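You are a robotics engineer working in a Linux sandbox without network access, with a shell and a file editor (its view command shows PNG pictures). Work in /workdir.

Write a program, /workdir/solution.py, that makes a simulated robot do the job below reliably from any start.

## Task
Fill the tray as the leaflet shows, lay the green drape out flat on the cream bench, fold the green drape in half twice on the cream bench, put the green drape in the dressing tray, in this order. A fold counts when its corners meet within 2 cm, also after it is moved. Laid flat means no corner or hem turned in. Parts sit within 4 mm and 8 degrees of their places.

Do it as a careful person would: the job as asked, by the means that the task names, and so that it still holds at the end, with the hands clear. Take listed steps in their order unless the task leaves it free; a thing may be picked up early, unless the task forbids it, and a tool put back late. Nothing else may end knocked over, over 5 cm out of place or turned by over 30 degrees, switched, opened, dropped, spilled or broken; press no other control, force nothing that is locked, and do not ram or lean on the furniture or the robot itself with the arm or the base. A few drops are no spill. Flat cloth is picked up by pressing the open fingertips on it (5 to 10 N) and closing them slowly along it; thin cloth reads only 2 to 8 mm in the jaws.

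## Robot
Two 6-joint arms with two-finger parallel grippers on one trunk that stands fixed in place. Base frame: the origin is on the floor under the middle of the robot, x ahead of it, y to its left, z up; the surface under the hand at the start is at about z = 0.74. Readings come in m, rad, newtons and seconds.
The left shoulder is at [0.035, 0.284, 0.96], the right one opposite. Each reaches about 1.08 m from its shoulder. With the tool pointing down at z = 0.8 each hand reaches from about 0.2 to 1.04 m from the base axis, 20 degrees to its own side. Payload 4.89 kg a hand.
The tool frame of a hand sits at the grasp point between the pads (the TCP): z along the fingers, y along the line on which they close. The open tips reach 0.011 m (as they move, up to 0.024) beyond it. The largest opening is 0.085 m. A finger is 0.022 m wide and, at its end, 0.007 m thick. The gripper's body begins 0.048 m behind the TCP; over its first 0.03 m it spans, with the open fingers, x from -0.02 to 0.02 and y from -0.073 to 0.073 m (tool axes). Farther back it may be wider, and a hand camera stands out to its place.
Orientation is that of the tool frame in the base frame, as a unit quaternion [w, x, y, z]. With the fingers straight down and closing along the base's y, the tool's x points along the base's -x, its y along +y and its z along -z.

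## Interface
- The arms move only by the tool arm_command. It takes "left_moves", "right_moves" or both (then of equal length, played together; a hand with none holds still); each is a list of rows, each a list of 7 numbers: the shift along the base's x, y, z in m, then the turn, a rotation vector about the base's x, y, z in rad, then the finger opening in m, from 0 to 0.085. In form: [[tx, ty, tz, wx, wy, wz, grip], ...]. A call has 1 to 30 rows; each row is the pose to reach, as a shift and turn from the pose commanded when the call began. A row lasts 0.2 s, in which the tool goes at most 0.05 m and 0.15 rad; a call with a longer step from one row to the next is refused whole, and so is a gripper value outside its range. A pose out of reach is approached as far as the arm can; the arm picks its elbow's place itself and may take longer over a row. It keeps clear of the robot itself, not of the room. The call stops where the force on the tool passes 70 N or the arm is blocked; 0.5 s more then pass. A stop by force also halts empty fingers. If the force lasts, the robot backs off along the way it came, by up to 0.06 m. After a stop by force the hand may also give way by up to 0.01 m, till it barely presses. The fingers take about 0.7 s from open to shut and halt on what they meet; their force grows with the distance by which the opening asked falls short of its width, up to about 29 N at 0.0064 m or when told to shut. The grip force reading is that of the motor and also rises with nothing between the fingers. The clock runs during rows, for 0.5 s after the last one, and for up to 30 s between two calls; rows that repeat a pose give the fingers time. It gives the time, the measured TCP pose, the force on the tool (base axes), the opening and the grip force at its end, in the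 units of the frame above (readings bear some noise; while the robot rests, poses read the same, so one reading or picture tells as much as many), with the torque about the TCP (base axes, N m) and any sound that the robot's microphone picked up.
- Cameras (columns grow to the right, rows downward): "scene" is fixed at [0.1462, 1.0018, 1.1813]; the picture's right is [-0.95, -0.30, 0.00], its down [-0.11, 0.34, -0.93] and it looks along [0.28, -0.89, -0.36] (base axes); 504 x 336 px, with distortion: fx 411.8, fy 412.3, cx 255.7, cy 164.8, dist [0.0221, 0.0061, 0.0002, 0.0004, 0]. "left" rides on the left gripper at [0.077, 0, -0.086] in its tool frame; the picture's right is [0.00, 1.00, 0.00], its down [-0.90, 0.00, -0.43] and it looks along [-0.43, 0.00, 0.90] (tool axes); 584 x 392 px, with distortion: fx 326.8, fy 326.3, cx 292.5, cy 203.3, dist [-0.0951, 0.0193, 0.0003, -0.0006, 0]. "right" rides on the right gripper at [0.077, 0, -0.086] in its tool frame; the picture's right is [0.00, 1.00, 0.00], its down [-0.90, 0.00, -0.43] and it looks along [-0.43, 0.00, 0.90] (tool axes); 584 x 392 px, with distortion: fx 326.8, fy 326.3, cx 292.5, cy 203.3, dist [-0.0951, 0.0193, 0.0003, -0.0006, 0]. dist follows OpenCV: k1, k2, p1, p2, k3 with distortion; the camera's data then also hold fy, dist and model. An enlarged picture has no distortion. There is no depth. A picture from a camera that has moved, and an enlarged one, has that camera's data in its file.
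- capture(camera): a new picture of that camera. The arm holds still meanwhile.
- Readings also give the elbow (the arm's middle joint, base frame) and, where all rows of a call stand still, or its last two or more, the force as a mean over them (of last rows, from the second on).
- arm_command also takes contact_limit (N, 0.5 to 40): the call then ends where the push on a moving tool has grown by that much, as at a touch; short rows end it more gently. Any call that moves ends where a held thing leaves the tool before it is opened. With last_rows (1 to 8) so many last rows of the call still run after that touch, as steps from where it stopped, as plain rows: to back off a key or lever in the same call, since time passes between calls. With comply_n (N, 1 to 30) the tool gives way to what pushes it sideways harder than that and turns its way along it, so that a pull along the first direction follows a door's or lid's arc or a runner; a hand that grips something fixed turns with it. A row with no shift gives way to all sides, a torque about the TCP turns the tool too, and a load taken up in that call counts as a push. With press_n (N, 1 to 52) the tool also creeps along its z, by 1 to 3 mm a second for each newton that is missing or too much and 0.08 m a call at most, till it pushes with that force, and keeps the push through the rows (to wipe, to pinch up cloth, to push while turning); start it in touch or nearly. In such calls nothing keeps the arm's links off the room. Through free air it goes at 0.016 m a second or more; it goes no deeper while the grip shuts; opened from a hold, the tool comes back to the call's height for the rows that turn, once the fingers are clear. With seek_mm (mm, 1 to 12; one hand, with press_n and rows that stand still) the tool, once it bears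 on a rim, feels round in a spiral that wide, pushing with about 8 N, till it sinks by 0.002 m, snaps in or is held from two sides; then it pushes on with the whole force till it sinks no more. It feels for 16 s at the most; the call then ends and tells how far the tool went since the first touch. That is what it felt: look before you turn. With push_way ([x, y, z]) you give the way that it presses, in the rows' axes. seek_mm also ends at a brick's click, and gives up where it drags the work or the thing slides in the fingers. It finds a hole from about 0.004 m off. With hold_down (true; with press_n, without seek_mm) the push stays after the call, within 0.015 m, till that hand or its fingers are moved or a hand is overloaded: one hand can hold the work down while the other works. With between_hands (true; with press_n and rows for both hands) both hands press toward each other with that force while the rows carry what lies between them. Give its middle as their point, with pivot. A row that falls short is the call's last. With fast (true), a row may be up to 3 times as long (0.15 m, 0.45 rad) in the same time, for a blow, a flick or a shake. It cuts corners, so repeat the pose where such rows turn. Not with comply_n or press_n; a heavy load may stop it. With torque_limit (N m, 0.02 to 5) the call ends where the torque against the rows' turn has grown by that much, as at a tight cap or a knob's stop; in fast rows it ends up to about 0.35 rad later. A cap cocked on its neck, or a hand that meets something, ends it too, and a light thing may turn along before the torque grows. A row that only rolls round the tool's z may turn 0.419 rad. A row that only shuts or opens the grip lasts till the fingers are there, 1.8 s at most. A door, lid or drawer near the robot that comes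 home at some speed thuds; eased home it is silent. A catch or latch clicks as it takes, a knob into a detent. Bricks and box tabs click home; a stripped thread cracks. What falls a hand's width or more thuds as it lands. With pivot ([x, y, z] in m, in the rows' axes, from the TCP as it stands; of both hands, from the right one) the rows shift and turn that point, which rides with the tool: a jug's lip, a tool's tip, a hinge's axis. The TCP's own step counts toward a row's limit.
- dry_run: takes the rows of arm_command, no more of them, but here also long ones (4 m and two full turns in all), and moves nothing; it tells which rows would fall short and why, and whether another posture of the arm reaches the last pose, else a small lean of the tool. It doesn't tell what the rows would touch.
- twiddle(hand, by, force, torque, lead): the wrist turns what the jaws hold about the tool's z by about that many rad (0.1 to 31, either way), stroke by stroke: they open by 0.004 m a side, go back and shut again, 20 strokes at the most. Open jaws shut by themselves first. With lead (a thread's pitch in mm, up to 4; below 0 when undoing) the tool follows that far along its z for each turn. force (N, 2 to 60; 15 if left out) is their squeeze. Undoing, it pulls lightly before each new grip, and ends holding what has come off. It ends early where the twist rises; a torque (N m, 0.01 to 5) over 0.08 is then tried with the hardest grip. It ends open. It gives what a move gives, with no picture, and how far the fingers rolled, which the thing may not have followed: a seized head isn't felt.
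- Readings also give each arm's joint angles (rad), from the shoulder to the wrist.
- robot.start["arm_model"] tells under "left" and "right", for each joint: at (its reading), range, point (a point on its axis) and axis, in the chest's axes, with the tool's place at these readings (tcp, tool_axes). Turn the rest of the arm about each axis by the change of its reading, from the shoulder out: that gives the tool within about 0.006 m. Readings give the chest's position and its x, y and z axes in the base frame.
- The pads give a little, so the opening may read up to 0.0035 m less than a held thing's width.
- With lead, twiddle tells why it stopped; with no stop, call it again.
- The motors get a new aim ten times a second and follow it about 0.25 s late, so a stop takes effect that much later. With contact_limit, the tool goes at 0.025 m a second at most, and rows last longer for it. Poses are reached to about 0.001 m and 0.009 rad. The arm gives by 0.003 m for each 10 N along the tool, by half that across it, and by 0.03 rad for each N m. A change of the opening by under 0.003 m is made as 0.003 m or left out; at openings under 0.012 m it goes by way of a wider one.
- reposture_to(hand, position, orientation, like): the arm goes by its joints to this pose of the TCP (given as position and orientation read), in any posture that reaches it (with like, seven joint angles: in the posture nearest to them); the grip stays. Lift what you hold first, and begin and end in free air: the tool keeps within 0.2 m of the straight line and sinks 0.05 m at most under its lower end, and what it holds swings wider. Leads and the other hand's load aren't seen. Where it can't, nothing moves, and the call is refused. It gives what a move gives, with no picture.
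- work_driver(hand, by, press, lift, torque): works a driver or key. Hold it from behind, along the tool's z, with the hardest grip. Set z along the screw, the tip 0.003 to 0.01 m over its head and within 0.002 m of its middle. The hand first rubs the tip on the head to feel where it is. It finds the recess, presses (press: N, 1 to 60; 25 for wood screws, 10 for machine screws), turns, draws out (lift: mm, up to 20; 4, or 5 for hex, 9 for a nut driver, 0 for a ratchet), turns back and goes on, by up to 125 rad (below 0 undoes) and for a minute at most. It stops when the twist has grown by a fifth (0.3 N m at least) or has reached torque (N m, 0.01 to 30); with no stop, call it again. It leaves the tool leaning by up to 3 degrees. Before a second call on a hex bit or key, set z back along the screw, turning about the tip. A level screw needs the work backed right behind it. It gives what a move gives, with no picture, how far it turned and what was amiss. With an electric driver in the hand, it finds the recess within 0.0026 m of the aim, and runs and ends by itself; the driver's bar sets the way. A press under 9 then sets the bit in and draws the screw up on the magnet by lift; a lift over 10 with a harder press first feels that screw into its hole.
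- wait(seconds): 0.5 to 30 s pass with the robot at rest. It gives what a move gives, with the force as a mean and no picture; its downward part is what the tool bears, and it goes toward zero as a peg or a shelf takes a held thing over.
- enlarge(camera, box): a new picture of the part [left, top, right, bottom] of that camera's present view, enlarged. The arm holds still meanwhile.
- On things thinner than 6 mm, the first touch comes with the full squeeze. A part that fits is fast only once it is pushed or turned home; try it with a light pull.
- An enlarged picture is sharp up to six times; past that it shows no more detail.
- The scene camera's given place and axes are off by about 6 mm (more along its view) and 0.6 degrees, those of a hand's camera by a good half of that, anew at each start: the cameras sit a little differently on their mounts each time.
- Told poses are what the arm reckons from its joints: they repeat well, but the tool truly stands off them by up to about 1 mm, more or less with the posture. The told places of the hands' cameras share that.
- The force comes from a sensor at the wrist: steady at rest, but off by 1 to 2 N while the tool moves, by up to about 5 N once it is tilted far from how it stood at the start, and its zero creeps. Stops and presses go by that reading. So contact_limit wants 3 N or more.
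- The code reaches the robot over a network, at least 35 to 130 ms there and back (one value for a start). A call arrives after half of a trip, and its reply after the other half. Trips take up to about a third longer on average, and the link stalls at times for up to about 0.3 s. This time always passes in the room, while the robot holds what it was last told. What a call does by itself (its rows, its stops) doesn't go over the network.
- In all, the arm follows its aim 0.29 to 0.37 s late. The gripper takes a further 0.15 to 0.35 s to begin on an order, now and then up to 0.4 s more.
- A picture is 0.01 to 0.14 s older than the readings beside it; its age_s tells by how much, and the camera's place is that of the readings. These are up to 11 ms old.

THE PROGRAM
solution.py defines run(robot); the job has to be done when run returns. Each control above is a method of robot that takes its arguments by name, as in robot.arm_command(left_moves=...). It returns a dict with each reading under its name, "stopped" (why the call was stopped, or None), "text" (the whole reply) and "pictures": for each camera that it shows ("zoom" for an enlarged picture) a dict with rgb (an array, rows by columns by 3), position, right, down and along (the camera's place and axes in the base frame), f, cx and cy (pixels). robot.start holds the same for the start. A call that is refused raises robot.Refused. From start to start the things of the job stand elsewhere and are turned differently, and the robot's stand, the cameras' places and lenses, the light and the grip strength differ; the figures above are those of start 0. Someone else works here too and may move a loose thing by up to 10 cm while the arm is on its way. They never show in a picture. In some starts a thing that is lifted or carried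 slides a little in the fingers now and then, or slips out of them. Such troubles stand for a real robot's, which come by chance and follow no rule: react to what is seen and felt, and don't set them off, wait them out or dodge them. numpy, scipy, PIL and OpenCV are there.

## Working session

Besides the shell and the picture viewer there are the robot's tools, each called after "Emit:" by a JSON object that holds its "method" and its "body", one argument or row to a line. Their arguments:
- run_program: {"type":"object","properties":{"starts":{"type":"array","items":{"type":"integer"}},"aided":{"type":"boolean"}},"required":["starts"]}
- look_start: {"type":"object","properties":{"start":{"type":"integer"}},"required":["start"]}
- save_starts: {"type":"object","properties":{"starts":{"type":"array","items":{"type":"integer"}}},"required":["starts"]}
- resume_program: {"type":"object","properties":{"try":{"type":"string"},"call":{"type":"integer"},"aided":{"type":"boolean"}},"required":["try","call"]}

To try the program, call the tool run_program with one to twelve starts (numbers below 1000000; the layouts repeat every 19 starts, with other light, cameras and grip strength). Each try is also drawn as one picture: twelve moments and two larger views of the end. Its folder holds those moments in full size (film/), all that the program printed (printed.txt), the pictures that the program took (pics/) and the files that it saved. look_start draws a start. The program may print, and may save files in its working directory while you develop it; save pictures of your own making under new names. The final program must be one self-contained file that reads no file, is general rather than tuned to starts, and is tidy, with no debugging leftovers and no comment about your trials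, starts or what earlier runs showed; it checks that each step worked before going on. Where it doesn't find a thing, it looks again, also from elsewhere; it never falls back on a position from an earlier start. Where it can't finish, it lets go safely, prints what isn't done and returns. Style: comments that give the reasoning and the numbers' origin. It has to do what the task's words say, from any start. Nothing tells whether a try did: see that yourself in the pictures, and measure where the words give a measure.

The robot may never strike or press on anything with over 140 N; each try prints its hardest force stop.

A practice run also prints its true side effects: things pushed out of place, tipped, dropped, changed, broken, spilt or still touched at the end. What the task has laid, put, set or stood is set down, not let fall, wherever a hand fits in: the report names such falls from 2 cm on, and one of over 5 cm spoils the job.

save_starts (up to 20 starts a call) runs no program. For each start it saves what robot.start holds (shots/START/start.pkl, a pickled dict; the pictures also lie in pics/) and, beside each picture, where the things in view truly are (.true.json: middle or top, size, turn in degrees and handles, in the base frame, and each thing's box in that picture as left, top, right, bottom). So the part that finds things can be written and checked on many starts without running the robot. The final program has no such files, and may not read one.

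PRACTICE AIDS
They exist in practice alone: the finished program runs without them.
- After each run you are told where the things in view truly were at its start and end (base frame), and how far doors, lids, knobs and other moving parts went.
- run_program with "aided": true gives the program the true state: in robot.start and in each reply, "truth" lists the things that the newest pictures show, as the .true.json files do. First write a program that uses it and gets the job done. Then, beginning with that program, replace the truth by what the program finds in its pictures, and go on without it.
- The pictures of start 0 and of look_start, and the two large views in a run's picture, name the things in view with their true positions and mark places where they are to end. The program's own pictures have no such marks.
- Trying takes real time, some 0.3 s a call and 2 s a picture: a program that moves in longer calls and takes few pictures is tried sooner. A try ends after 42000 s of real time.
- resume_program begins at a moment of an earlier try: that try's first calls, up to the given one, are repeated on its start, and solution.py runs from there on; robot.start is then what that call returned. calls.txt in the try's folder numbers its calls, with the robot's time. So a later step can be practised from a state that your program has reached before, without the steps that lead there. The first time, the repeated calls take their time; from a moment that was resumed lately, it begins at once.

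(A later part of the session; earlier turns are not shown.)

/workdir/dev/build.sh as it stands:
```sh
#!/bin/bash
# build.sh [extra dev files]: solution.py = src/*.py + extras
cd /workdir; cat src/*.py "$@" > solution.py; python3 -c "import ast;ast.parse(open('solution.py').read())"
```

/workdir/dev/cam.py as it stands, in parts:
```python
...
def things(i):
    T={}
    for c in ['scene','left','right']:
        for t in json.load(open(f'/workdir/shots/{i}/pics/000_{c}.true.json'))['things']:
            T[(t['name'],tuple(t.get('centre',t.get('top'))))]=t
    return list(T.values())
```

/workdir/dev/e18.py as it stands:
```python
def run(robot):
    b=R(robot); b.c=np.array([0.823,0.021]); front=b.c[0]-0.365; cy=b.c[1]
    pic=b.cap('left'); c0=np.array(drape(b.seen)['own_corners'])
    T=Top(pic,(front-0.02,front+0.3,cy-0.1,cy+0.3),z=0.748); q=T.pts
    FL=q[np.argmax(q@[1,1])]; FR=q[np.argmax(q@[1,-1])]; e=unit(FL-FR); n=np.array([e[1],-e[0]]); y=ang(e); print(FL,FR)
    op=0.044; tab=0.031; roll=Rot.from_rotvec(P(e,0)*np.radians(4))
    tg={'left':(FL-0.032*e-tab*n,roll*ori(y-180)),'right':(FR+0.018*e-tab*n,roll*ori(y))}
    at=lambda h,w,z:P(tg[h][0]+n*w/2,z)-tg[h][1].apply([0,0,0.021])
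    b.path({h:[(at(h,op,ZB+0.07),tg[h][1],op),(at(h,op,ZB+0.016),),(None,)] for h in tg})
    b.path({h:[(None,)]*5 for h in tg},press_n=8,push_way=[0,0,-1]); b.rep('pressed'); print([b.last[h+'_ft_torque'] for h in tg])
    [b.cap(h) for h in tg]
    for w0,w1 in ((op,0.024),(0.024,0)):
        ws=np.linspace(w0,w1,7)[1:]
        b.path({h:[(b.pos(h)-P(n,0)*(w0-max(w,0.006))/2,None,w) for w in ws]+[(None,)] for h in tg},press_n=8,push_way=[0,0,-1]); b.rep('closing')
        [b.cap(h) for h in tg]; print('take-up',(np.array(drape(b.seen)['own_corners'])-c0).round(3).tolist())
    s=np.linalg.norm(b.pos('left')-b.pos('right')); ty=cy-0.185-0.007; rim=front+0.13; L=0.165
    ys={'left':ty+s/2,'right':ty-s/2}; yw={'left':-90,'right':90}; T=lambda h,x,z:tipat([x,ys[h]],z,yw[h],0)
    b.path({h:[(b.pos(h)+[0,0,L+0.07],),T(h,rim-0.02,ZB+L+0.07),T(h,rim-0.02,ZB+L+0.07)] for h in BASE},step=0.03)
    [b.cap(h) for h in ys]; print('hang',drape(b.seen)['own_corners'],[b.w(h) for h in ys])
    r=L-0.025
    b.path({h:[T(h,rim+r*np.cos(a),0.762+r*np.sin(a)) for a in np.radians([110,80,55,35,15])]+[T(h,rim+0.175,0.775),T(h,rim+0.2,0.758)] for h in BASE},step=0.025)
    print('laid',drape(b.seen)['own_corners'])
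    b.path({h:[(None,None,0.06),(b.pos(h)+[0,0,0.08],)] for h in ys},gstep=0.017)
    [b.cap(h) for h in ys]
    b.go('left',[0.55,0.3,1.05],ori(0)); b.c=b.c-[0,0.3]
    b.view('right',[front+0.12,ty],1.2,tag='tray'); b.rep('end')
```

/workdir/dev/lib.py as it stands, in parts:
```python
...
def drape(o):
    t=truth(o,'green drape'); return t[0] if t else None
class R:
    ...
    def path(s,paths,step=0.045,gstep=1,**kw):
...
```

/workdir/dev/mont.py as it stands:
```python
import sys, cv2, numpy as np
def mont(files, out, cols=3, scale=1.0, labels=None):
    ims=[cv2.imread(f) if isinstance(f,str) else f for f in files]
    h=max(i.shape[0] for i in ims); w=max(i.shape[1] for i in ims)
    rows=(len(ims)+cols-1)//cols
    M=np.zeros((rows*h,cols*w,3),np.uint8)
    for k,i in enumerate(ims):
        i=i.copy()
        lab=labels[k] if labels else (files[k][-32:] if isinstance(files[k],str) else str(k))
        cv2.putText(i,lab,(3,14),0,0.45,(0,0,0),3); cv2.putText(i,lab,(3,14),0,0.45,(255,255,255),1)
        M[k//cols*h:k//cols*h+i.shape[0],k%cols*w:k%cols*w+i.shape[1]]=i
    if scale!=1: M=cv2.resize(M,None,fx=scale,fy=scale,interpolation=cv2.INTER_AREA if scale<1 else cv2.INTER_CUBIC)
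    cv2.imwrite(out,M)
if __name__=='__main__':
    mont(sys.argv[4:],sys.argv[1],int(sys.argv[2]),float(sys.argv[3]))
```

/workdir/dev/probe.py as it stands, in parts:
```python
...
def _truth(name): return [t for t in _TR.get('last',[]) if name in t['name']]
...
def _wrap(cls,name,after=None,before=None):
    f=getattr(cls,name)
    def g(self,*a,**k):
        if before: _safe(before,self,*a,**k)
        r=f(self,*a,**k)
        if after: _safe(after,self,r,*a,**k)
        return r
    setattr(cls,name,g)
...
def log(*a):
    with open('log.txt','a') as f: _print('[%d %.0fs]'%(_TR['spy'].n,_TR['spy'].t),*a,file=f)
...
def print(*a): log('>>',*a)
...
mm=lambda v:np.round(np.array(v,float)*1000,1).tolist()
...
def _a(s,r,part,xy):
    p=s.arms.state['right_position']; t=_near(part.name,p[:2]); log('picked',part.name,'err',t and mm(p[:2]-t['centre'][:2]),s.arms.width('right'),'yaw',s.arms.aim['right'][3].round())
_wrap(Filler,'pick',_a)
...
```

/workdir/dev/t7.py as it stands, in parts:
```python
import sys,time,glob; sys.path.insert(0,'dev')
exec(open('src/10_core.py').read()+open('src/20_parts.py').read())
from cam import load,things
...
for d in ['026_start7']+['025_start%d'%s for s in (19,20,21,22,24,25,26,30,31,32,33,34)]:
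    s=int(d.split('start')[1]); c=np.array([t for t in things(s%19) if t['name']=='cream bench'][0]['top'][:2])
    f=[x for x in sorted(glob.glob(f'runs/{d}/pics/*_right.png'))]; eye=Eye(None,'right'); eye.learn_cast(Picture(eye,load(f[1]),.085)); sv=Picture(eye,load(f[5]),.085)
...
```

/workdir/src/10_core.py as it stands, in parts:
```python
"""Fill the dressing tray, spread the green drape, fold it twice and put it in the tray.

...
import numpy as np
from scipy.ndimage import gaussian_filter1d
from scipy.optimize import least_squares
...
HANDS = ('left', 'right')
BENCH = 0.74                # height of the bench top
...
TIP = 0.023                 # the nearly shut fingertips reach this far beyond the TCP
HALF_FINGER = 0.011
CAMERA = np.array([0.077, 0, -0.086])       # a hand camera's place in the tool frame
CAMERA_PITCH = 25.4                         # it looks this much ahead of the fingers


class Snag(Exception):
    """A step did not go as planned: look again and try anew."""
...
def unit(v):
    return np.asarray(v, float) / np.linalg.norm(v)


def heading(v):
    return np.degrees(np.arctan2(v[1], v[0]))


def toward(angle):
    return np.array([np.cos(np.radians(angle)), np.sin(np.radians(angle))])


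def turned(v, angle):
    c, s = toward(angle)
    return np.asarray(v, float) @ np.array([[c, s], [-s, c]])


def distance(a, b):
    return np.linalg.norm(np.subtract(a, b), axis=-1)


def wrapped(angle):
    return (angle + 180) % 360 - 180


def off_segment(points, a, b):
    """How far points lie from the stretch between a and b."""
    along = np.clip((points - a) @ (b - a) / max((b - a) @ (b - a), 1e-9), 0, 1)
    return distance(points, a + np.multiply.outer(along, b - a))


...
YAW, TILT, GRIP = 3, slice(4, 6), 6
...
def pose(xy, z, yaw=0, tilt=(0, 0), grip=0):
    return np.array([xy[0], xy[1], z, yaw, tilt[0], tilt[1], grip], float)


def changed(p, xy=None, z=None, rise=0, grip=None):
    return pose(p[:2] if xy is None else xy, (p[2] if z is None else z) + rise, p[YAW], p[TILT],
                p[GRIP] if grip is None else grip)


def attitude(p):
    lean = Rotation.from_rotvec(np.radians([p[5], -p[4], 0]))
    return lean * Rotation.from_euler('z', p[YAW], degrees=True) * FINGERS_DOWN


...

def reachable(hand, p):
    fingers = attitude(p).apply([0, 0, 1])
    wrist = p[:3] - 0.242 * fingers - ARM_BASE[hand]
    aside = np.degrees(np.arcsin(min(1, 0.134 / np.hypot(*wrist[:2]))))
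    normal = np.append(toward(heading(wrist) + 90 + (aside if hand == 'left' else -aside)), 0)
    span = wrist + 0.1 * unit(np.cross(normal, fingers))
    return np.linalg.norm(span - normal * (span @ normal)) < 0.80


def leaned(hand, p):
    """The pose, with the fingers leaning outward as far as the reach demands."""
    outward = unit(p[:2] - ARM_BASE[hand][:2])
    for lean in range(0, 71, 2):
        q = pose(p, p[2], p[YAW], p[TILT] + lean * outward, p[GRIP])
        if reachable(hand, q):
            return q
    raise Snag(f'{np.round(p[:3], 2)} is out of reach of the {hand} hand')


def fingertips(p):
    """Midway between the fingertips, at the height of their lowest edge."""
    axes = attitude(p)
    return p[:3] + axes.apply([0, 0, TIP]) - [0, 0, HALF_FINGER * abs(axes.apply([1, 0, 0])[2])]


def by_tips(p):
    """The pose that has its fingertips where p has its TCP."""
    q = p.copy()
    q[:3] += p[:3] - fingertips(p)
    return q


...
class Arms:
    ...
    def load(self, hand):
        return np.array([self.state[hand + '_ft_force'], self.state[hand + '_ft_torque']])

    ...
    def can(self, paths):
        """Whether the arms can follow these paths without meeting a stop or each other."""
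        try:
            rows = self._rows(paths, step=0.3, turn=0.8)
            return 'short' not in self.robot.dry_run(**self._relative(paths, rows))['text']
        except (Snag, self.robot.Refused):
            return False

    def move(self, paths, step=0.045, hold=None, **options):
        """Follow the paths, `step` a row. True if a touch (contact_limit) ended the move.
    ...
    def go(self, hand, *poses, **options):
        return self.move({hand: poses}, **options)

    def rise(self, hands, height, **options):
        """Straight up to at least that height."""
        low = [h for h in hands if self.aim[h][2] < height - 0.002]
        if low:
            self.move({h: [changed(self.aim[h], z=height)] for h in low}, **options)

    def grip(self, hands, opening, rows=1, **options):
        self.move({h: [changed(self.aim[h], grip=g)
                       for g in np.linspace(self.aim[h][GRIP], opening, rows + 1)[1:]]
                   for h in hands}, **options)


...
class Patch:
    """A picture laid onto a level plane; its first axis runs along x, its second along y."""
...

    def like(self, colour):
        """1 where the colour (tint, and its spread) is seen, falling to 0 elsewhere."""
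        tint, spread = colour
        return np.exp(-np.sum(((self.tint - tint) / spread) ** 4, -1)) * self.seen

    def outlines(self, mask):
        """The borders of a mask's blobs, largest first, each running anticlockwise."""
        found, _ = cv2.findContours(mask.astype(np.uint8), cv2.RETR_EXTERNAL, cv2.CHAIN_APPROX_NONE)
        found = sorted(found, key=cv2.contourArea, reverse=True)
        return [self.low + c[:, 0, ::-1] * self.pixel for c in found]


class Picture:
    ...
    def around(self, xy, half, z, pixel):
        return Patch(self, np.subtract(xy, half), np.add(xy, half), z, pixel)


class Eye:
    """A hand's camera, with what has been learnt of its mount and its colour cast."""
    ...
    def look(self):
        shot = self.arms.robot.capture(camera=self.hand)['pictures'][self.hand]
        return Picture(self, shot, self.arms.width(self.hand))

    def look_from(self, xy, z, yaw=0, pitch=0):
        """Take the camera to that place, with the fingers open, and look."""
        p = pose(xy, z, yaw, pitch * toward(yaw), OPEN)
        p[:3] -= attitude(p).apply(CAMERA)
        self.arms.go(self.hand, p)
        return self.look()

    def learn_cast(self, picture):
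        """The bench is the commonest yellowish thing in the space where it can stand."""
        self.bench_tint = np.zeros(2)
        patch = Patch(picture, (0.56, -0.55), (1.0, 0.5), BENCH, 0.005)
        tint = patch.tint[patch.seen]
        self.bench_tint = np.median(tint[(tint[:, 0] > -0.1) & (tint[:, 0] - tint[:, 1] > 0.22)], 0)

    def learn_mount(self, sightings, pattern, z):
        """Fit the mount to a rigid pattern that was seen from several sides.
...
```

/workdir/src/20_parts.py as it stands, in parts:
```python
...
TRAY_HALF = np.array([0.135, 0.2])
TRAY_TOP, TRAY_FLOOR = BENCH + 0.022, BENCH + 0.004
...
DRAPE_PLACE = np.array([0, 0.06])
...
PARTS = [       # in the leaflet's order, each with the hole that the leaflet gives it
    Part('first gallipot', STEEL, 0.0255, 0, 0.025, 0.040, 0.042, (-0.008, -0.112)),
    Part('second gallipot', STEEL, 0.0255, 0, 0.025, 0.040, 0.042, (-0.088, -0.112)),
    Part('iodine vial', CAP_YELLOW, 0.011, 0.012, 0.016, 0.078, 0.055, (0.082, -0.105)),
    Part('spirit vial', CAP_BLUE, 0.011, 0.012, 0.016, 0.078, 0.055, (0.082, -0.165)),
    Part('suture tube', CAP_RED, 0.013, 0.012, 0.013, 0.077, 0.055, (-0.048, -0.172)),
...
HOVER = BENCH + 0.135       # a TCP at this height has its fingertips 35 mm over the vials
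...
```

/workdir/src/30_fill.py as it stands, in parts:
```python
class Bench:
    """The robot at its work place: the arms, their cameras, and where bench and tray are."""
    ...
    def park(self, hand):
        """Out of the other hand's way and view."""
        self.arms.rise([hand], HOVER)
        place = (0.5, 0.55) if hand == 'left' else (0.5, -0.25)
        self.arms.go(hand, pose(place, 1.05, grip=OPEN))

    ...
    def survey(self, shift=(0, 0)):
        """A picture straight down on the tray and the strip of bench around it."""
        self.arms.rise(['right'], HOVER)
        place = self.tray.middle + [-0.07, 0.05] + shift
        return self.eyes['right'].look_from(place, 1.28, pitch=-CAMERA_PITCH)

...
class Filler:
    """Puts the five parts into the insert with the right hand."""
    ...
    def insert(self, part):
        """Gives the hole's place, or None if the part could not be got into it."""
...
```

View /workdir/out/a.png

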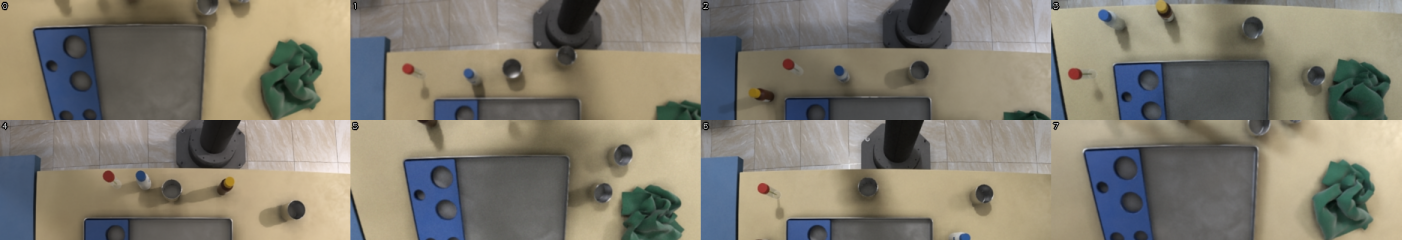

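```bash
cd /workdir; python3 - <<'E'
s=open('src/30_fill.py').read()
s=s.replace('''        """A picture straight down on the tray and the strip of bench around it."""''','''        """A picture of the tray and the strip of bench around it."""''')
s=s.replace("self.tray.middle + [-0.07, 0.05] + shift","self.tray.middle + [-0.2, 0.05] + shift").replace("pitch=-CAMERA_PITCH","pitch=-15")
open('src/30_fill.py','w').write(s)
s=open('src/10_core.py').read()
s=s.replace("CAMERA_PITCH = 25.4                         # it looks this much ahead of the fingers\n","")
s=s.replace('''def reachable(hand, p):''','''def reachable(hand, p, spare=0):''').replace("(span @ normal)) < 0.80","(span @ normal)) < 0.80 - spare")
s=s.replace('''    """Midway between the fingertips, at the height of their lowest edge."""
    axes = attitude(p)
    return p[:3] + axes.apply([0, 0, TIP]) - [0, 0, HALF_FINGER * abs(axes.apply([1, 0, 0])[2])]
''','''    """Where the fingertips meet a level top: from 10 degrees of pitch on, with one edge only."""
    axes = attitude(p)
    edge = np.clip(-axes.apply([1, 0, 0])[2] / np.sin(np.radians(10)), -1, 1)
    return p[:3] + axes.apply([edge * HALF_FINGER, 0, TIP])
''')
s=s.replace('''    return q


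# ---------------------------------------------------------------- the arms''','''    return q


def tips_at(hand, p):
    """The same, leaning as far as the reach demands."""
    return by_tips(pose(p, p[2], p[YAW], leaned(hand, by_tips(p))[TILT], p[GRIP]))


# ---------------------------------------------------------------- the arms''')
open('src/10_core.py','w').write(s)
s=open('dev/probe.py').read()
s=s.replace("p=s.arms.state['right_position']; t=","p=np.array(s.arms.state['right_position']); t=")
open('dev/probe.py','w').write(s)
E
cat > src/40_outline.py <<'E'


# ---------------------------------------------------------------- seeing the drape

SIDE = 0.385                # the drape is a square of this side
CLOTH = BENCH + 0.002

# `ahead` and `behind` are the straight edges that leave a corner anticlockwise and clockwise,
# as vectors; `blunt` is how far the cloth falls short of the point where they would meet.
Corner = namedtuple('Corner', 'xy angle blunt ahead behind')


def is_green(patch):
    return (patch.tint[..., 0] < -0.23) & (patch.tint[..., 1] < 0.3) & patch.seen


def fit_line(points):
    middle = points.mean(0)
    return middle, np.linalg.svd(points - middle, full_matrices=False)[2][0]


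def crossing(a, b):
    along = np.linalg.lstsq(np.array([a[1], -b[1]]).T, b[0] - a[0], rcond=None)[0]
    return a[0] + along[0] * a[1]


class Outline:
    """The drape's border as seen from above, anticlockwise, with a point every 2 mm."""

    STEP = 0.002

    def __init__(self, patch):
        mask = cv2.morphologyEx(is_green(patch).astype(np.uint8), cv2.MORPH_OPEN, np.ones((3, 3)))
        blobs = patch.outlines(mask)
        self.area = cv2.contourArea(blobs[0].astype(np.float32)) if blobs else 0
        if self.area < 0.008:
            raise Snag('the drape is not to be seen')
        self.patch = patch
        raw = gaussian_filter1d(blobs[0], 1.5, axis=0, mode='wrap')
        raw = np.vstack([raw, raw[:1]])
        length = np.r_[0, np.cumsum(distance(raw[1:], raw[:-1]))]
        steps = np.arange(0, length[-1], self.STEP)
        self.points = np.stack([np.interp(steps, length, raw[:, k]) for k in (0, 1)], -1)
        view = cv2.erode(patch.seen.astype(np.uint8), np.ones((7, 7)), borderValue=0)
        self.whole = bool(view[patch.index(blobs[0])].all())
        moments = cv2.moments(self.points.astype(np.float32))
        self.middle = np.array([moments['m10'], moments['m01']]) / moments['m00']

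    def at(self, i):
        return self.points[np.asarray(i) % len(self.points)]

    def straight(self, i, sense):
        """For how many points the border runs on straight from point i. Hems are a bit wavy."""
        for count in range(8, len(self.points) // 2):
            run = self.at(i + sense * np.arange(2, count + 1))
            off = off_segment(run, run[0], run[-1])
            if off.max() > 0.002 + 0.015 * count * self.STEP:
                tail = max(count - 16, 0)
                return 2 + tail + int(off[tail:].argmax()) if off.argmax() >= tail else count
        return len(self.points) // 2

    def corners(self):
        """All the places where the border turns by roughly a right angle."""
        index = np.arange(len(self.points))
        turn = wrapped(heading((self.at(index + 12) - self.points).T)
                       - heading((self.points - self.at(index - 12)).T))
        found = []
        for i in index[(turn > 55) & (turn == maximum_filter1d(turn, 21, mode='wrap'))]:
            counts = {sense: self.straight(i, sense) for sense in (1, -1)}
            lines = [fit_line(self.at(i + sense * np.arange(3, np.clip(count, 10, 28))))
                     for sense, count in counts.items()]
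            xy = crossing(*lines)
            if distance(xy, self.points[i]) < 0.02:
                angle = (heading(lines[1][0] - xy) - heading(lines[0][0] - xy)) % 360
                found.append(Corner(xy, angle, distance(self.points, xy).min(),
                                    *[self.at(i + s * count) - xy for s, count in counts.items()]))
        return found

    def edge_at(self, xy):
        """The nearest point of the border."""
        return self.points[distance(self.points, xy).argmin()]

    def roughness(self, xy):
        """How much the shade varies around a place: little where the cloth lies smooth."""
        shade = np.log(self.patch.rgb[..., 1] + 4)[distance(self.patch.xy, xy) < 0.02]
        return shade.std()

    def box(self):
        """The corners of the four-sided figure that fits the border, from near right on."""
        rough = cv2.boxPoints(cv2.minAreaRect(self.points.astype(np.float32))).astype(float)
        rough = np.array(sorted(rough, key=lambda xy: heading(xy - rough.mean(0))))
        lines = []
        for a, b in zip(rough, np.roll(rough, -1, 0)):
            near = self.points[off_segment(self.points, a + (b - a) * 0.2, b - (b - a) * 0.2) < 0.025]
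            if len(near) < 10:
                return rough
            lines.append(fit_line(near))
        return np.array([crossing(lines[i - 1], lines[i]) for i in range(4)])

    def sides(self):
        """The lengths of the right, far, left and near side."""
        box = self.box()
        return distance(box, np.roll(box, -1, 0))

    def flaw(self):
        """How far the border and its four-sided figure stray from each other, at the most."""
        box = self.box()
        stray = np.min([off_segment(self.points, box[i - 1], box[i]) for i in range(4)], 0)
        return max(stray.max(), *(distance(self.points, corner).min() for corner in box))


def is_square(corner):
    return abs(corner.angle - 90) < 22 and corner.blunt < 0.007


def bisector(corner):
    return unit(unit(corner.ahead) + unit(corner.behind))


def best_corner(outline, corners):
    """The one most like a true corner of the cloth: square, sharp, straight-edged and smooth."""
    def doubt(c):
        shorter = min(np.linalg.norm(c.ahead), np.linalg.norm(c.behind), 0.06)
        return (abs(c.angle - 90) / 20 + c.blunt / 0.004 - shorter / 0.02
                + outline.roughness(c.xy + 0.035 * bisector(c)) / 0.06)
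    return sorted(corners, key=doubt)
E
python3 - <<'E'
s=open('/workdir/src/10_core.py').read()
s=s.replace("import gaussian_filter1d","import gaussian_filter1d, maximum_filter1d")
s=s.replace('''    def like(self, colour):''','''    def index(self, xy):
        return tuple(np.clip(np.int32(np.round((xy - self.low) / self.pixel)), 0,
                             np.subtract(self.seen.shape, 1)).T)

    def like(self, colour):''')
open('/workdir/src/10_core.py','w').write(s)
E
cat > dev/t8.py <<'E'
import sys,time,glob; sys.path.insert(0,'dev')
exec(''.join(open(f).read() for f in sorted(glob.glob('src/[1-4]*.py'))))
from cam import load,things
from mont import mont
ims=[];lab=[]
for s in range(19):
    T=things(s); d=[t for t in T if t['name']=='green drape']; c=np.array([t for t in T if t['name']=='cream bench'][0]['top'][:2])
    fs=[f'shots/{s}/pics/000_left.png',f'shots/{s}/pics/000_right.png']+glob.glob(f'runs/025_start{s+19}/pics/*_right.png')+glob.glob(f'runs/025_start{s+19}/pics/*_left.png')
    m=np.array(d[0]['centre'][:2]); oc=np.array(d[0]['own_corners'])[:,:2]
    for f in fs:
        eye=Eye(None,'x'); p=Picture(eye,load(f),.085)
        try:
            eye.learn_cast(p); o=Outline(p.around(m,.2,CLOTH,.001))
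        except Exception as e: continue
        if not o.whole: continue
        t0=time.time(); C=best_corner(o,o.corners())
        print(s,f[-13:],round(o.area,3),[(int(distance(oc,k.xy).argmin()) if distance(oc,k.xy).min()<.015 else '-',int(k.angle),int(k.blunt*1e3),int(np.linalg.norm(k.ahead)*1e3),int(np.linalg.norm(k.behind)*1e3),round(float(o.roughness(k.xy+.035*bisector(k))),2)) for k in C[:3]],round(time.time()-t0,2))
        im=o.patch.rgb[:,:,::-1].astype(np.uint8).copy()
        for n,k in enumerate(C[:2]): cv2.circle(im,tuple(int(v) for v in o.patch.index(k.xy)[::-1]),7-3*n,(0,0,255),1)
        ims.append(im[::-1,::-1].copy()); lab.append(str(s)); break
mont(ims,'out/a.png',7,.55,lab)
E
rm -f out/a.png; python3 dev/t8.py 2>&1 | tail -22
```

```text
0 /000_left.png 0.034 [(1, 87, 1, 59, 20, 0.04), ('-', 95, 2, 25, 59, 0.06), ('-', 108, 1, 20, 31, 0.11)] 0.04
2 013_right.png 0.037 [(1, 93, 1, 55, 26, 0.05), ('-', 75, 5, 23, 113, 0.12), ('-', 105, 1, 62, 16, 0.27)] 0.03
3 /000_left.png 0.037 [(1, 97, 0, 54, 18, 0.1), ('-', 99, 2, 32, 35, 0.17), ('-', 107, 1, 18, 28, 0.16)] 0.04
4 /000_left.png 0.04 [(3, 89, 2, 64, 43, 0.06), (1, 90, 1, 55, 20, 0.04), ('-', 88, 3, 35, 62, 0.09)] 0.03
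5 013_right.png 0.037 [(1, 81, 2, 59, 27, 0.08), ('-', 99, 1, 20, 56, 0.08), ('-', 87, 2, 21, 27, 0.13)] 0.04
6 /000_left.png 0.035 [(1, 94, 0, 59, 21, 0.03), (3, 95, 0, 79, 51, 0.16), ('-', 94, 1, 21, 61, 0.1)] 0.03
7 013_right.png 0.038 [('-', 92, 3, 76, 44, 0.04), (1, 97, 1, 54, 21, 0.03), ('-', 96, 1, 24, 56, 0.11)] 0.05
10 /000_left.png 0.038 [('-', 95, 1, 35, 59, 0.07), (1, 93, 1, 57, 26, 0.06), (3, 101, 0, 20, 21, 0.05)] 0.04
14 /000_left.png 0.037 [(3, 93, 1, 79, 51, 0.09), (1, 88, 1, 62, 24, 0.12), ('-', 106, 0, 20, 12, 0.13)] 0.03
15 /000_left.png 0.037 [(1, 93, 1, 49, 22, 0.07), (3, 85, 2, 36, 31, 0.14), ('-', 100, 2, 21, 56, 0.1)] 0.05
17 /000_left.png 0.037 [(3, 89, 2, 86, 75, 0.13), ('-', 91, 2, 25, 57, 0.09), (1, 98, 1, 49, 20, 0.09)] 0.04
```

View /workdir/out/a.png

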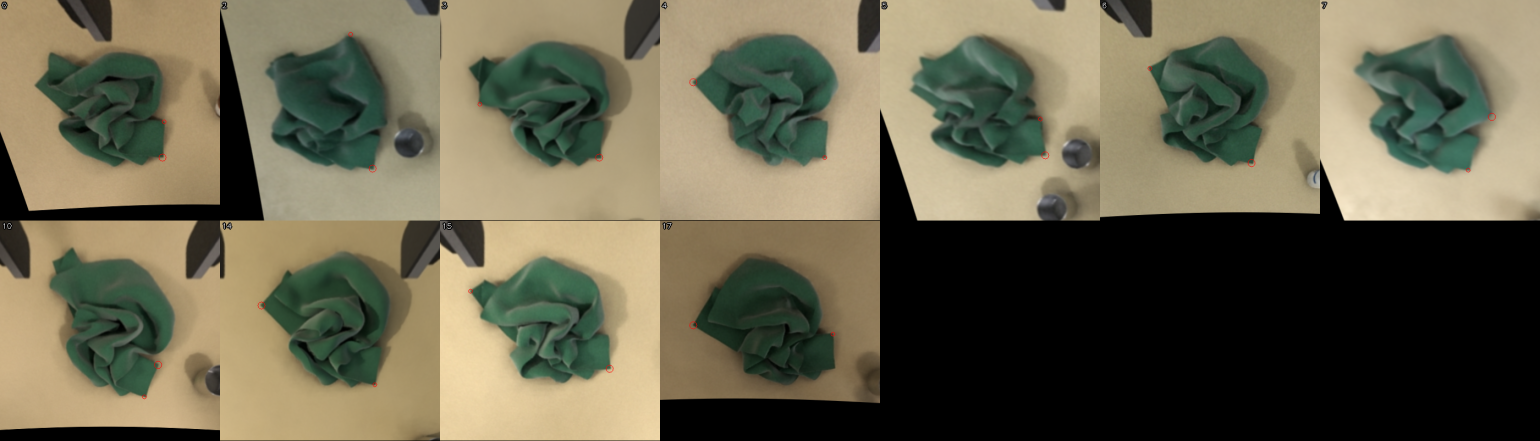

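```bash
cd /workdir; python3 - <<'E'
s=open('src/40_outline.py').read()
i=s.index('def best_corner')
s=s[:i]+'''def ranked(outline, corners):
    """True corners of the cloth first: they are square, sharp, straight-edged and smooth.

    Of these, one that points to the near right is the easiest to take."""
    def doubt(c):
        shorter = min(np.linalg.norm(c.ahead), np.linalg.norm(c.behind), 0.06)
        return (abs(c.angle - 90) / 20 + c.blunt / 0.002 - shorter / 0.04
                + outline.roughness(c.xy + 0.03 * bisector(c)) / 0.1 - 1.5 * bisector(c) @ toward(45))
    return sorted(corners, key=doubt)
'''
open('src/40_outline.py','w').write(s)
E
sed -i 's/best_corner/ranked/' dev/t8.py; python3 dev/t8.py | cut -c1-60
cat > src/50_drape.py <<'E'


# ---------------------------------------------------------------- handling the drape

HOLDS_CLOTH = 0.0012        # one layer reads about 0.0025 in the jaws, none reads 0
PRESS = {'press_n': 8, 'push_way': [0, 0, -1]}


class Draper:
    """Spreads, folds and packs the drape.

    The cloth keeps a crease where it is bent right back, and it slides badly. So it is always
    lifted clear and then drawn on, trailing on the side on which it leaves the fingers."""

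    def __init__(self, bench):
        self.bench, self.arms = bench, bench.arms
        self.misses = 0

    # -- looking

    def outline(self, picture):
        front, y = self.bench.front, self.bench.tray.middle[1]
        # The bench ends 0.835 left of the tray's middle; the scrubs beyond it are greenish too.
        return Outline(Patch(picture, (front - 0.08, y - 0.25), (front + 0.7, y + 0.87), CLOTH, 0.001))

    def view(self):
        """The drape's whole outline, seen from above by the left hand."""
        self.arms.rise(HANDS, HOVER)
        self.bench.park('right')
        eye = self.bench.eyes['left']
        place = np.array([self.bench.front + 0.05, self.bench.tray.middle[1] + 0.48])
        for shift in ((0, 0), (0.05, 0), (-0.06, 0), (0.1, -0.2), (0.1, 0.15)):
            picture = eye.look_from(place + shift, 1.3)
            if not eye.bench_tint.any():
                eye.learn_cast(picture)
            try:
                outline = self.outline(picture)
            except Snag:
                continue
            if outline.whole:
                return outline
            place[1] = (outline.points[:, 1].min() + outline.points[:, 1].max()) / 2
        raise Snag('the drape is not to be seen whole')

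    def learn_left_camera(self):
        """Seen from one point at several yaws, the drape must come out at the same place."""
        eye, middle, sightings = self.bench.eyes['left'], self.view().middle, []
        for yaw in (45, -30, -105):
            picture = eye.look_from(middle - [0.05, 0], 1.26, yaw, pitch=-20)
            outline = self.outline(picture)
            if outline.whole:
                sightings.append((picture, [0], outline.middle[None]))
        if len(sightings) < 2 or np.ptp([s[2] for s in sightings], axis=0).max() > 0.025:
            raise Snag('the views of the drape disagree')
        eye.learn_mount(sightings, np.zeros((1, 2)), CLOTH)

    def still_there(self, hand, outline, xy):
        """Whether the hand, hovering over that place, sees the border where it was."""
        patch = self.bench.eyes[hand].look().around(xy, 0.08, CLOTH, 0.001)
        green = is_green(patch).astype(np.uint8)
        from_border = sum(cv2.distanceTransform(m, cv2.DIST_L2, 3) for m in (green, 1 - green))
        where = patch.index(outline.points[distance(outline.points, outline.edge_at(xy)) < 0.03])
        seen = patch.seen[where]
        return seen.sum() < 5 or np.median(from_border[where][seen]) * patch.pixel < 0.007

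    # -- taking hold

    def pinch_pose(self, hand, xy, yaw, pitch=0):
        """Fingertips on the cloth at xy, or None if out of reach.

        Both tips must bear, so the hand may only pitch; past 35 degrees its camera would touch."""
        for p in sorted(range(-35, 36), key=lambda p: abs(p - pitch)):
            target = by_tips(pose(xy, BENCH, yaw, p * toward(yaw)))
            if p * np.sign(pitch) >= abs(pitch) and reachable(hand, changed(target, rise=0.05), 0.004):
                return target
        return None

    def approach(self, targets, opening):
        return {hand: [changed(p, rise=0.11, grip=opening), changed(p, rise=0.05, grip=opening),
                       changed(p, rise=0.01, grip=opening)] for hand, p in targets.items()}

    def possible(self, targets):
        return (all(p is not None for p in targets.values())
                and self.arms.can(self.approach(targets, 0.05)))

    def touch_down(self, outline, targets, opening):
        paths = self.approach(targets, opening)
        self.arms.move({hand: path[:2] for hand, path in paths.items()})
        if not all(self.still_there(hand, outline, fingertips(p)[:2]) for hand, p in targets.items()):
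            raise Snag('the drape has moved')
        self.arms.move({hand: path[2:] * 2 for hand, path in paths.items()})

    def level(self, hands, opening):
        """Press on the cloth, and roll each hand till its wrist feels both fingertips bear."""
        free = {hand: self.arms.load(hand) for hand in hands}
        roll = dict.fromkeys(hands, 0)
        for attempt in range(4):
            self.arms.move({h: [self.arms.aim[h]] * (2 if attempt else 4) for h in hands}, **PRESS)
            rolled = {}
            for hand in hands:
                p, (force, torque) = self.arms.aim[hand], self.arms.load(hand) - free[hand]
                torque -= np.cross(attitude(p).apply([0, 0, TIP]), force * [1, 1, 0])
                lever = torque[:2] @ toward(p[YAW]) / max(force[2], 1)
                if abs(lever) > 0.22 * opening and attempt < 3:
                    side = np.sign(lever)       # the finger that bears; halve the step on overshoot
                    size = abs(roll[hand]) or 1
                    roll[hand] = side * size * (0.5 if side * roll[hand] < 0 else 1)
                    q = changed(p, rise=0.0005)
                    q[TILT] += roll[hand] * toward(p[YAW] + 90)
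                    tip = [0, side * (opening / 2 + 0.003), TIP]
                    q[:3] += attitude(p).apply(tip) - attitude(q).apply(tip)
                    rolled[hand] = [q]
            if not rolled:
                return
            self.arms.move(rolled)

    def check_grip(self, hands, least, opening):
        """A reading over 9 mm is a hollow ridge, from which the cloth would drop out."""
        if all(least <= self.arms.width(hand) < 0.009 for hand in hands):
            return
        self.misses += 1
        self.release(hands, opening)
        raise Snag('the pinch did not take the cloth')

    def pinch(self, outline, targets, opening=0.046, least=0.0017):
        """Press the open fingertips on the cloth and close them slowly along it."""
        # How a ridge buckles depends on the opening, so it is varied after a miss.
        opening += (0, 0.004, -0.004)[self.misses % 3]
        self.touch_down(outline, targets, opening)
        self.level(targets, opening)
        self.arms.grip(targets, 0, rows=12, **PRESS)
        self.arms.grip(targets, 0)
        self.check_grip(targets, least, opening)

    def release(self, hands, opening=0.05):
        self.arms.grip(hands, opening, rows=3)
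        self.arms.move({hand: [changed(self.arms.aim[hand], rise=0.07)] for hand in hands})

    # -- laying down

    def carry(self, paths, step=0.03):
        """Move the fingertips, with the cloth in them, through these poses."""
        self.arms.move({h: [tips_at(h, p) for p in paths[h]] for h in paths}, step, HOLDS_CLOTH)

    def held(self, hand):
        tips = fingertips(self.arms.aim[hand])
        return changed(self.arms.aim[hand], tips, tips[2])

    def hang(self, right_xy, drop, slack=0):
        """Lift the cloth clear and turn the two hands to stand side by side, the right one there.

        Gives their fingertip poses."""
        start = {hand: self.held(hand) for hand in HANDS}
        line = start['left'][:2] - start['right'][:2]
        span, turn = np.linalg.norm(line) - slack, 90 - heading(line)
        first, last = start['right'][:2] + line / 2, np.add(right_xy, [0, span / 2])
        low, high = BENCH + min(drop + 0.04, 0.24), BENCH + drop + 0.04
        paths = {hand: [] for hand in HANDS}
        for t in np.linspace(0, 1, 2 + int(abs(turn) / 25)):
            for hand, side in zip(HANDS, (0.5, -0.5)):
                xy = first + (last - first) * t + side * span * turned(unit(line), turn * t)
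                paths[hand].append(pose(xy, low + (high - low) * min(1, 1.5 * t), start[hand][YAW]
                                        + turn * t, turned(start[hand][TILT], turn * t)))
        self.carry(paths, step=0.035)
        return {hand: path[-1] for hand, path in paths.items()}

    def pull_taut(self, hung, most):
        left = self.arms.aim['left']
        self.arms.go('left', changed(left, left[:2] + [0, most]), step=0.005, contact_limit=3,
                     hold=HOLDS_CLOTH)
        hung['left'][1] += self.arms.aim['left'][1] - left[1] - 0.005

    def follow(self, hung, profile):
        """Both hands go through these (x, z) side by side."""
        self.carry({hand: [changed(p, (x, p[1]), z) for x, z in profile] for hand, p in hung.items()})

    def draw_on(self, hung, end, height):
        """Draw the hanging cloth up over the bench's front edge, which smooths it, and let go."""
        front = self.bench.front
        self.follow(hung, [(front - 0.025, BENCH + 0.06), (front + 0.04, BENCH + 0.04),
                           (end - 0.03, BENCH + 0.03), (end, BENCH + height)])
        self.release(HANDS)

    def lane(self):
        """Where the right hand starts and ends a full length: beside the tray, within its reach."""
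        front, y = self.bench.front, self.bench.tray.middle[1] + 0.265
        roomy = reachable('right', pose((front + 0.41, y + 0.03), BENCH + 0.06, tilt=(20, 11)))
        return np.array([front - 0.025, y + 0.03 * roomy]), front + 0.39 + 0.02 * roomy

    # -- spreading

    def lay_kite(self, outline):
        """Hung by one corner, the drape falls into a kite with the opposite corner at its tip."""
        corners = ranked(outline, outline.corners())
        for corner in corners[self.misses // 3 % 2:]:
            inward = heading(bisector(corner))
            # It will trail toward -110 degrees; the wrist must have room to turn with it.
            turn = (-110 - inward + 200) % 360 - 200
            for yaw in (inward, wrapped(inward + 180)):
                target = self.pinch_pose('left', corner.xy + 0.034 * bisector(corner), yaw)
                if -150 < min(yaw, yaw + turn) < max(yaw, yaw + turn) + 1 < 125 \
                        and self.possible({'left': target}):
                    self.pinch(outline, {'left': target}, opening=0.044)
                    return self.trail(yaw + turn)
        raise Snag('no corner of the drape can be taken')

    def trail(self, yaw):
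        """Lay what hangs from the left hand along the bench, its tip toward the tray."""
        start = self.held('left')
        foot = np.array([self.bench.front + 0.11, self.bench.tray.middle[1] + 0.225])
        hang = pose(foot, BENCH + 0.53, yaw)
        self.carry({'left': [changed(start, rise=0.25), hang, hang, hang]}, step=0.04)
        self.carry({'left': [pose(foot + along * toward(70), BENCH + z, yaw) for along, z in (
            (0.04, 0.5), (0.13, 0.45), (0.52, 0.06), (0.55, 0.012))]}, step=0.035)
        self.release(['left'])

    def edge_holds(self, start, edge):
        """Ways to pinch both ends of a straight hem that runs anticlockwise from `start`."""
        along, length = unit(edge), np.linalg.norm(edge)
        inward, yaw = turned(along, 90), heading(along) - 90

        def hold(hand, forward, inset, twist, pitch=0):
            return self.pinch_pose(hand, start + forward * along + inset * inward, yaw + twist, pitch)

        if length > 0.27:
            for right in (hold('right', 0.032, 0.014, 0), hold('right', 0.025, 0.025, 135)):
                yield {'right': right, 'left': hold('left', length - 0.032, 0.014, 0)}
                yield {'right': right, 'left': hold('left', length - 0.025, 0.025, 45)}
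        else:
            # So close together the hands only fit askew, with wrists and cameras outward.
            for pitch in (12, 24, 34):
                yield {'right': hold('right', 0.025, 0.025, 135, pitch),
                       'left': hold('left', length - 0.028, 0.024, -45, pitch)}

    def lay_by_hem(self, outline):
        """Hang the drape by the longest free hem and lay it out. False if there is none.

        Half a hem is enough to make the neighbouring one hang free, for the next round."""
        corners = [c for c in outline.corners() if is_square(c)]
        hems = [(c.xy, c.ahead) for c in corners if np.linalg.norm(c.ahead) > 0.14]
        hems += [(c.xy + c.behind, -c.behind) for c in corners if np.linalg.norm(c.behind) > 0.3]
        hems = [(start, unit(edge) * min(np.linalg.norm(edge), SIDE + 0.005)) for start, edge in hems
                if -30 < heading(edge) < 130]
        for start, edge in sorted(hems, key=lambda hem: -np.linalg.norm(hem[1])):
            targets = next(filter(self.possible, self.edge_holds(start, edge)), None)
            if targets:
                self.pinch(outline, targets)
                begin, end = self.lane()
                hung = self.hang(begin, SIDE if np.linalg.norm(edge) > 0.3 else 0.45, slack=0.025)
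                self.pull_taut(hung, 0.05)
                self.draw_on(hung, end, 0.011)
                return True
        return False

    def is_flat(self, outline):
        return (outline.area > 0.93 * SIDE ** 2 and outline.sides().min() > SIDE - 0.014
                and outline.flaw() < 0.011)

    def spread(self):
        before = 0
        for _ in range(10):
            try:
                outline = self.view()
                if self.is_flat(outline):
                    return outline
                # A hem that brought no gain last time was a fold: begin again from a corner.
                gained = outline.area > min(1.1 * before, 0.75 * SIDE ** 2)
                if gained and self.lay_by_hem(outline):
                    before = outline.area
                else:
                    self.lay_kite(outline)
                    before = 0
            except Snag as snag:
                print('Trying again:', snag)
                self.put_down()
        raise GiveUp

    def put_down(self):
        """After a mishap: lay whatever is still held on the bench, and open the hands."""
        holding = [h for h in HANDS if self.arms.aim[h][GRIP] < 0.001 < self.arms.width(h)]
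        if holding:
            shift = [self.bench.front + 0.22 - np.mean([self.arms.aim[h][0] for h in holding]), 0]
            self.arms.rise(HANDS, BENCH + 0.5)
            for hand in set(HANDS) - set(holding):
                self.bench.park(hand)
            over = {h: changed(self.arms.aim[h], self.arms.aim[h][:2] + shift) for h in holding}
            self.arms.move({h: [p, changed(p, z=BENCH + 0.08)] for h, p in over.items()})
            self.release(holding)

    # -- folding

    def fold_across(self, outline):
        """Lifted by its middle line, the drape hangs in two equal halves."""
        near_right, far_right, far_left, near_left = outline.box()
        right, left = (near_right + far_right) / 2, (near_left + far_left) / 2
        across = unit(left - right)
        self.pinch(outline, {
            'left': self.pinch_pose('left', left - 0.016 * across, heading(across) - 180),
            'right': self.pinch_pose('right', right + 0.016 * across, heading(across))})
        begin, _ = self.lane()
        self.draw_on(self.hang(begin, SIDE / 2), self.bench.front + 0.215, 0.011)

    def fold_along(self, outline):
        """The same with the short middle line; the hands lean apart to fit one behind the other."""
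        near_right, far_right, far_left, near_left = outline.box()
        near, far = (near_right + near_left) / 2, (far_right + far_left) / 2
        along = unit(far - near)
        for pitch in (12, 20, 28):
            targets = {'left': self.pinch_pose('left', far - 0.012 * along, heading(along), -pitch),
                       'right': self.pinch_pose('right', near + 0.015 * along, heading(along), pitch)}
            if self.possible(targets):
                break
        self.pinch(outline, targets, opening=0.048, least=0.003)
        begin, _ = self.lane()
        self.draw_on(self.hang(begin, SIDE / 2), self.bench.front + 0.22, 0.014)

    def scoop(self, outline):
        """Take the folded drape by its far edge.

        A pinch on top would leave the lowest of four layers behind. So one finger presses on
        the packet and stays there, while the other sweeps the folded edge in against it."""
        _, far_right, far_left, _ = outline.box()
        across, opening = unit(far_left - far_right), 0.044
        outward = turned(across, -90)
        ends = {'left': (far_left - 0.032 * across, heading(across) - 180),
                'right': (far_right + 0.018 * across, heading(across))}
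        # The 4 degrees of roll bring the outer finger down to the bench.
        self.touch_down(outline, {
            hand: by_tips(pose(xy + (opening / 2 - 0.031) * outward, BENCH + 0.004, yaw, -4 * outward))
            for hand, (xy, yaw) in ends.items()}, opening)
        self.arms.move({hand: [self.arms.aim[hand]] * 5 for hand in HANDS}, **PRESS)
        self.arms.move({h: [changed(self.arms.aim[h], grip=width, xy=self.arms.aim[h][:2]
                                    - outward * (opening - max(width, 0.006)) / 2)
                            for width in [*np.linspace(opening, 0, 13)[1:], 0]] for h in HANDS}, **PRESS)
        self.check_grip(HANDS, 0.002, opening)

    def pack(self, outline):
        self.scoop(outline)
        tray = self.bench.tray
        span = distance(*[self.held(hand)[:2] for hand in HANDS])
        rim, y = tray.at(DRAPE_PLACE) - [TRAY_HALF[0], 0.007]
        hung = self.hang((rim - 0.02, y - span / 2), 0.195)
        # The hands swing round the tray's front rim, against which the packet leans.
        arc = [(rim, TRAY_TOP) + 0.14 * toward(angle) for angle in (110, 80, 55, 35, 15)]
        self.follow(hung, arc + [(rim + 0.175, TRAY_TOP + 0.013), (rim + 0.2, TRAY_FLOOR + 0.014)])
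        self.release(HANDS, 0.06)
E
cat > src/90_run.py <<'E'


def persist(step, tries, *args):
    for _ in range(tries):
        try:
            return step(*args)
        except Snag as snag:
            print('Trying again:', snag)
    raise GiveUp


def run(robot):
    bench = Bench(robot)
    persist(bench.get_bearings, 3)
    filler = Filler(bench)
    for part in PARTS:
        try:
            persist(filler.place, 2, part)
        except GiveUp:
            print('gave up', part.name)
    draper = Draper(bench)
    persist(draper.learn_left_camera, 3)
    draper.spread()
    for step in (draper.fold_across, draper.fold_along, draper.pack):
        persist(lambda: step(draper.view()), 3)
    draper.view()
E
cat >> dev/probe.py <<'E'
def _dr():
    t=_truth('green drape'); return t[0] if t else None
def _pairs(c):
    c=np.array(c); D=sorted(distance(c[i],c[j]) for i in range(4) for j in range(i)); return [int(d*1000) for d in D]
def _a(s,o):
    d=_dr(); _TR['n']=_TR.get('n',0)+1; f=s.bench.front; y=s.bench.tray.middle[1]
    im=o.patch.rgb[:,:,::-1].astype(np.uint8).copy()
    for k in o.corners():
        if is_square(k): cv2.line(im,*[tuple(int(v) for v in o.patch.index(q)[::-1]) for q in (k.xy,k.xy+k.ahead)],(0,255,255),1)
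    im=cv2.resize(im[30:600,(0 if o.middle[1]<y+.2 else 390):][::-1,::-1][:,-730:],None,fx=.5,fy=.5,interpolation=cv2.INTER_AREA)
    y0=y-.25+(0 if o.middle[1]<y+.2 else .39)+.73
    if d:
        for k,c in enumerate(d['own_corners']):
            q=(int((y0-c[1])*500),int((f+.52-c[0])*500)); cv2.circle(im,q,1,(0,0,255),-1); cv2.putText(im,str(k),(q[0]+3,q[1]-3),0,0.4,(0,0,255))
    cv2.imwrite('top%02d_%d.png'%(_TR['n'],_TR['spy'].n),im)
    log('VIEW',_TR['n'],'area %.2f'%(o.area/SIDE**2),'sides',[int(v*1000) for v in o.sides()],'flaw',int(o.flaw()*1000),d and ('open',d['lies_open'],'dist',_pairs(d['own_corners'])))
_wrap(Draper,'view',_a)
_wrap(Draper,'learn_left_camera',lambda s,r:log('left mount',np.degrees(s.bench.eyes['left'].mount[:3]).round(2),mm(s.bench.eyes['left'].mount[3:])))
_wrap(Draper,'check_grip',None,lambda s,hands,least,op:log('pinch',{h:(mm(s.arms.width(h)),int(s.arms.aim[h][YAW]),s.arms.aim[h][TILT].round().tolist()) for h in hands}))
def _b(s,hung,*a):
    if not _TR.get('aided'): return
    [s.bench.eyes[h].look() for h in HANDS]; d=_dr(); log('hung',[mm(s.arms.width(h)) for h in HANDS],'span',mm(hung['left'][1]-hung['right'][1]),d and d['own_corners'])
_wrap(Draper,'draw_on',None,_b)
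_wrap(Bench,'__init__',lambda s,r,robot:_TR.update(aided='truth' in robot.start))
E
dev/build.sh dev/probe.py
cat > dev/tops.py <<'E'
# tops.py run-prefix [scale] [maxcols] [first]: one row of top views per start
import sys,glob,cv2,numpy as np,re; sys.path.insert(0,'/workdir/dev')
from mont import mont
sc=float(sys.argv[2]) if len(sys.argv)>2 else .6; mc=int(sys.argv[3]) if len(sys.argv)>3 else 8; first=int(sys.argv[4]) if len(sys.argv)>4 else 0
D=sorted([d for p in sys.argv[1].split(',') for d in glob.glob(f'/workdir/runs/{p}')],key=lambda d:int(d.split('start')[1])); R=[sorted(glob.glob(d+'/top*.png')) for d in D]
R=[r[first:][:mc] for r in R]; n=max(map(len,R)); ims=[];lab=[]
for d,r in zip(D,R):
    for k in range(n):
        ims.append(cv2.resize(cv2.imread(r[k]),None,fx=sc,fy=sc,interpolation=cv2.INTER_AREA) if k<len(r) else np.zeros((5,5,3),np.uint8)); lab.append(d.split('start')[1]+' '+r[k].split('top')[-1][:-4] if k<len(r) else '')
mont(ims,'/workdir/out/a.png',n*(2 if n<=4 and len(D)>3 else 1),1,lab)
E
```

```text
0 /000_left.png 0.034 [(1, 87, 1, 59, 20, 0.04), ('-', 108, 
2 013_right.png 0.037 [(1, 93, 1, 55, 26, 0.05), ('-', 105, 
3 /000_left.png 0.037 [(1, 97, 0, 54, 18, 0.1), ('-', 107, 1
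4 /000_left.png 0.04 [(1, 90, 1, 55, 20, 0.04), ('-', 105, 1
5 013_right.png 0.037 [(1, 81, 2, 59, 27, 0.08), ('-', 99, 1
6 /000_left.png 0.035 [(1, 94, 0, 59, 21, 0.03), ('-', 94, 1
7 013_right.png 0.038 [(1, 97, 1, 54, 21, 0.03), ('-', 92, 3
10 /000_left.png 0.038 [(1, 93, 1, 57, 26, 0.06), ('-', 95, 
14 /000_left.png 0.037 [(1, 88, 1, 62, 24, 0.12), ('-', 107,
15 /000_left.png 0.037 [(1, 93, 1, 49, 22, 0.07), ('-', 101,
17 /000_left.png 0.037 [(1, 98, 1, 49, 20, 0.09), ('-', 105,
```

Emit:
{"method": "run_program", "body": {
  "starts": [7],
  "aided": true
}}

```text
start 7: the program ran to its end; ended at 547 s after 275 calls; force stops 0; side effects: none; picture: runs/027_start7/film.png
truly, at the start (base frame, m): steel gallipot middle [0.612, 0.103, 0.76], turned -48.0 degrees; steel gallipot middle [0.642, 0.018, 0.76], turned -84.0 degrees; small iodine vial middle [0.625, -0.15, 0.779], turned -102.0 degrees; small spirit vial middle [0.6, -0.312, 0.779], turned -147.0 degrees; capped suture tube middle [0.594, -0.23, 0.778], turned 150.0 degrees; green drape middle [0.828, 0.314, 0.758], its own corners [[0.8, 0.34, 0.741], [0.72, 0.244, 0.741], [0.877, 0.313, 0.741], [0.908, 0.449, 0.741]], 26% lying open; cream bench top [0.923, 0.071, 0.74], turned -90.0 degrees; dressing tray top [0.823, -0.114, 0.744], turned -90.0 degrees; dressing tray middle [0.823, -0.174, 0.751], turned -90.0 degrees; leaflet middle [1.084, -0.264, 0.873], turned -89.0 degrees
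truly, at the end (base frame, m): steel gallipot middle [0.735, -0.286, 0.764], turned -51.0 degrees; steel gallipot middle [0.815, -0.286, 0.764], turned -54.0 degrees; small iodine vial middle [0.905, -0.28, 0.783], turned -132.0 degrees; small spirit vial middle [0.904, -0.338, 0.783], turned 152.0 degrees; capped suture tube middle [0.776, -0.346, 0.782], turned 151.0 degrees; green drape middle [0.781, 0.367, 0.756], its own corners [[0.753, 0.36, 0.741], [0.763, 0.11, 0.741], [0.782, 0.396, 0.741], [0.855, 0.589, 0.741]], 37% lying open; cream bench top [0.923, 0.071, 0.74], turned -90.0 degrees; dressing tray top [0.823, -0.114, 0.744], turned -90.0 degrees; dressing tray middle [0.823, -0.174, 0.751], turned -90.0 degrees
CRASH GiveUp()
```

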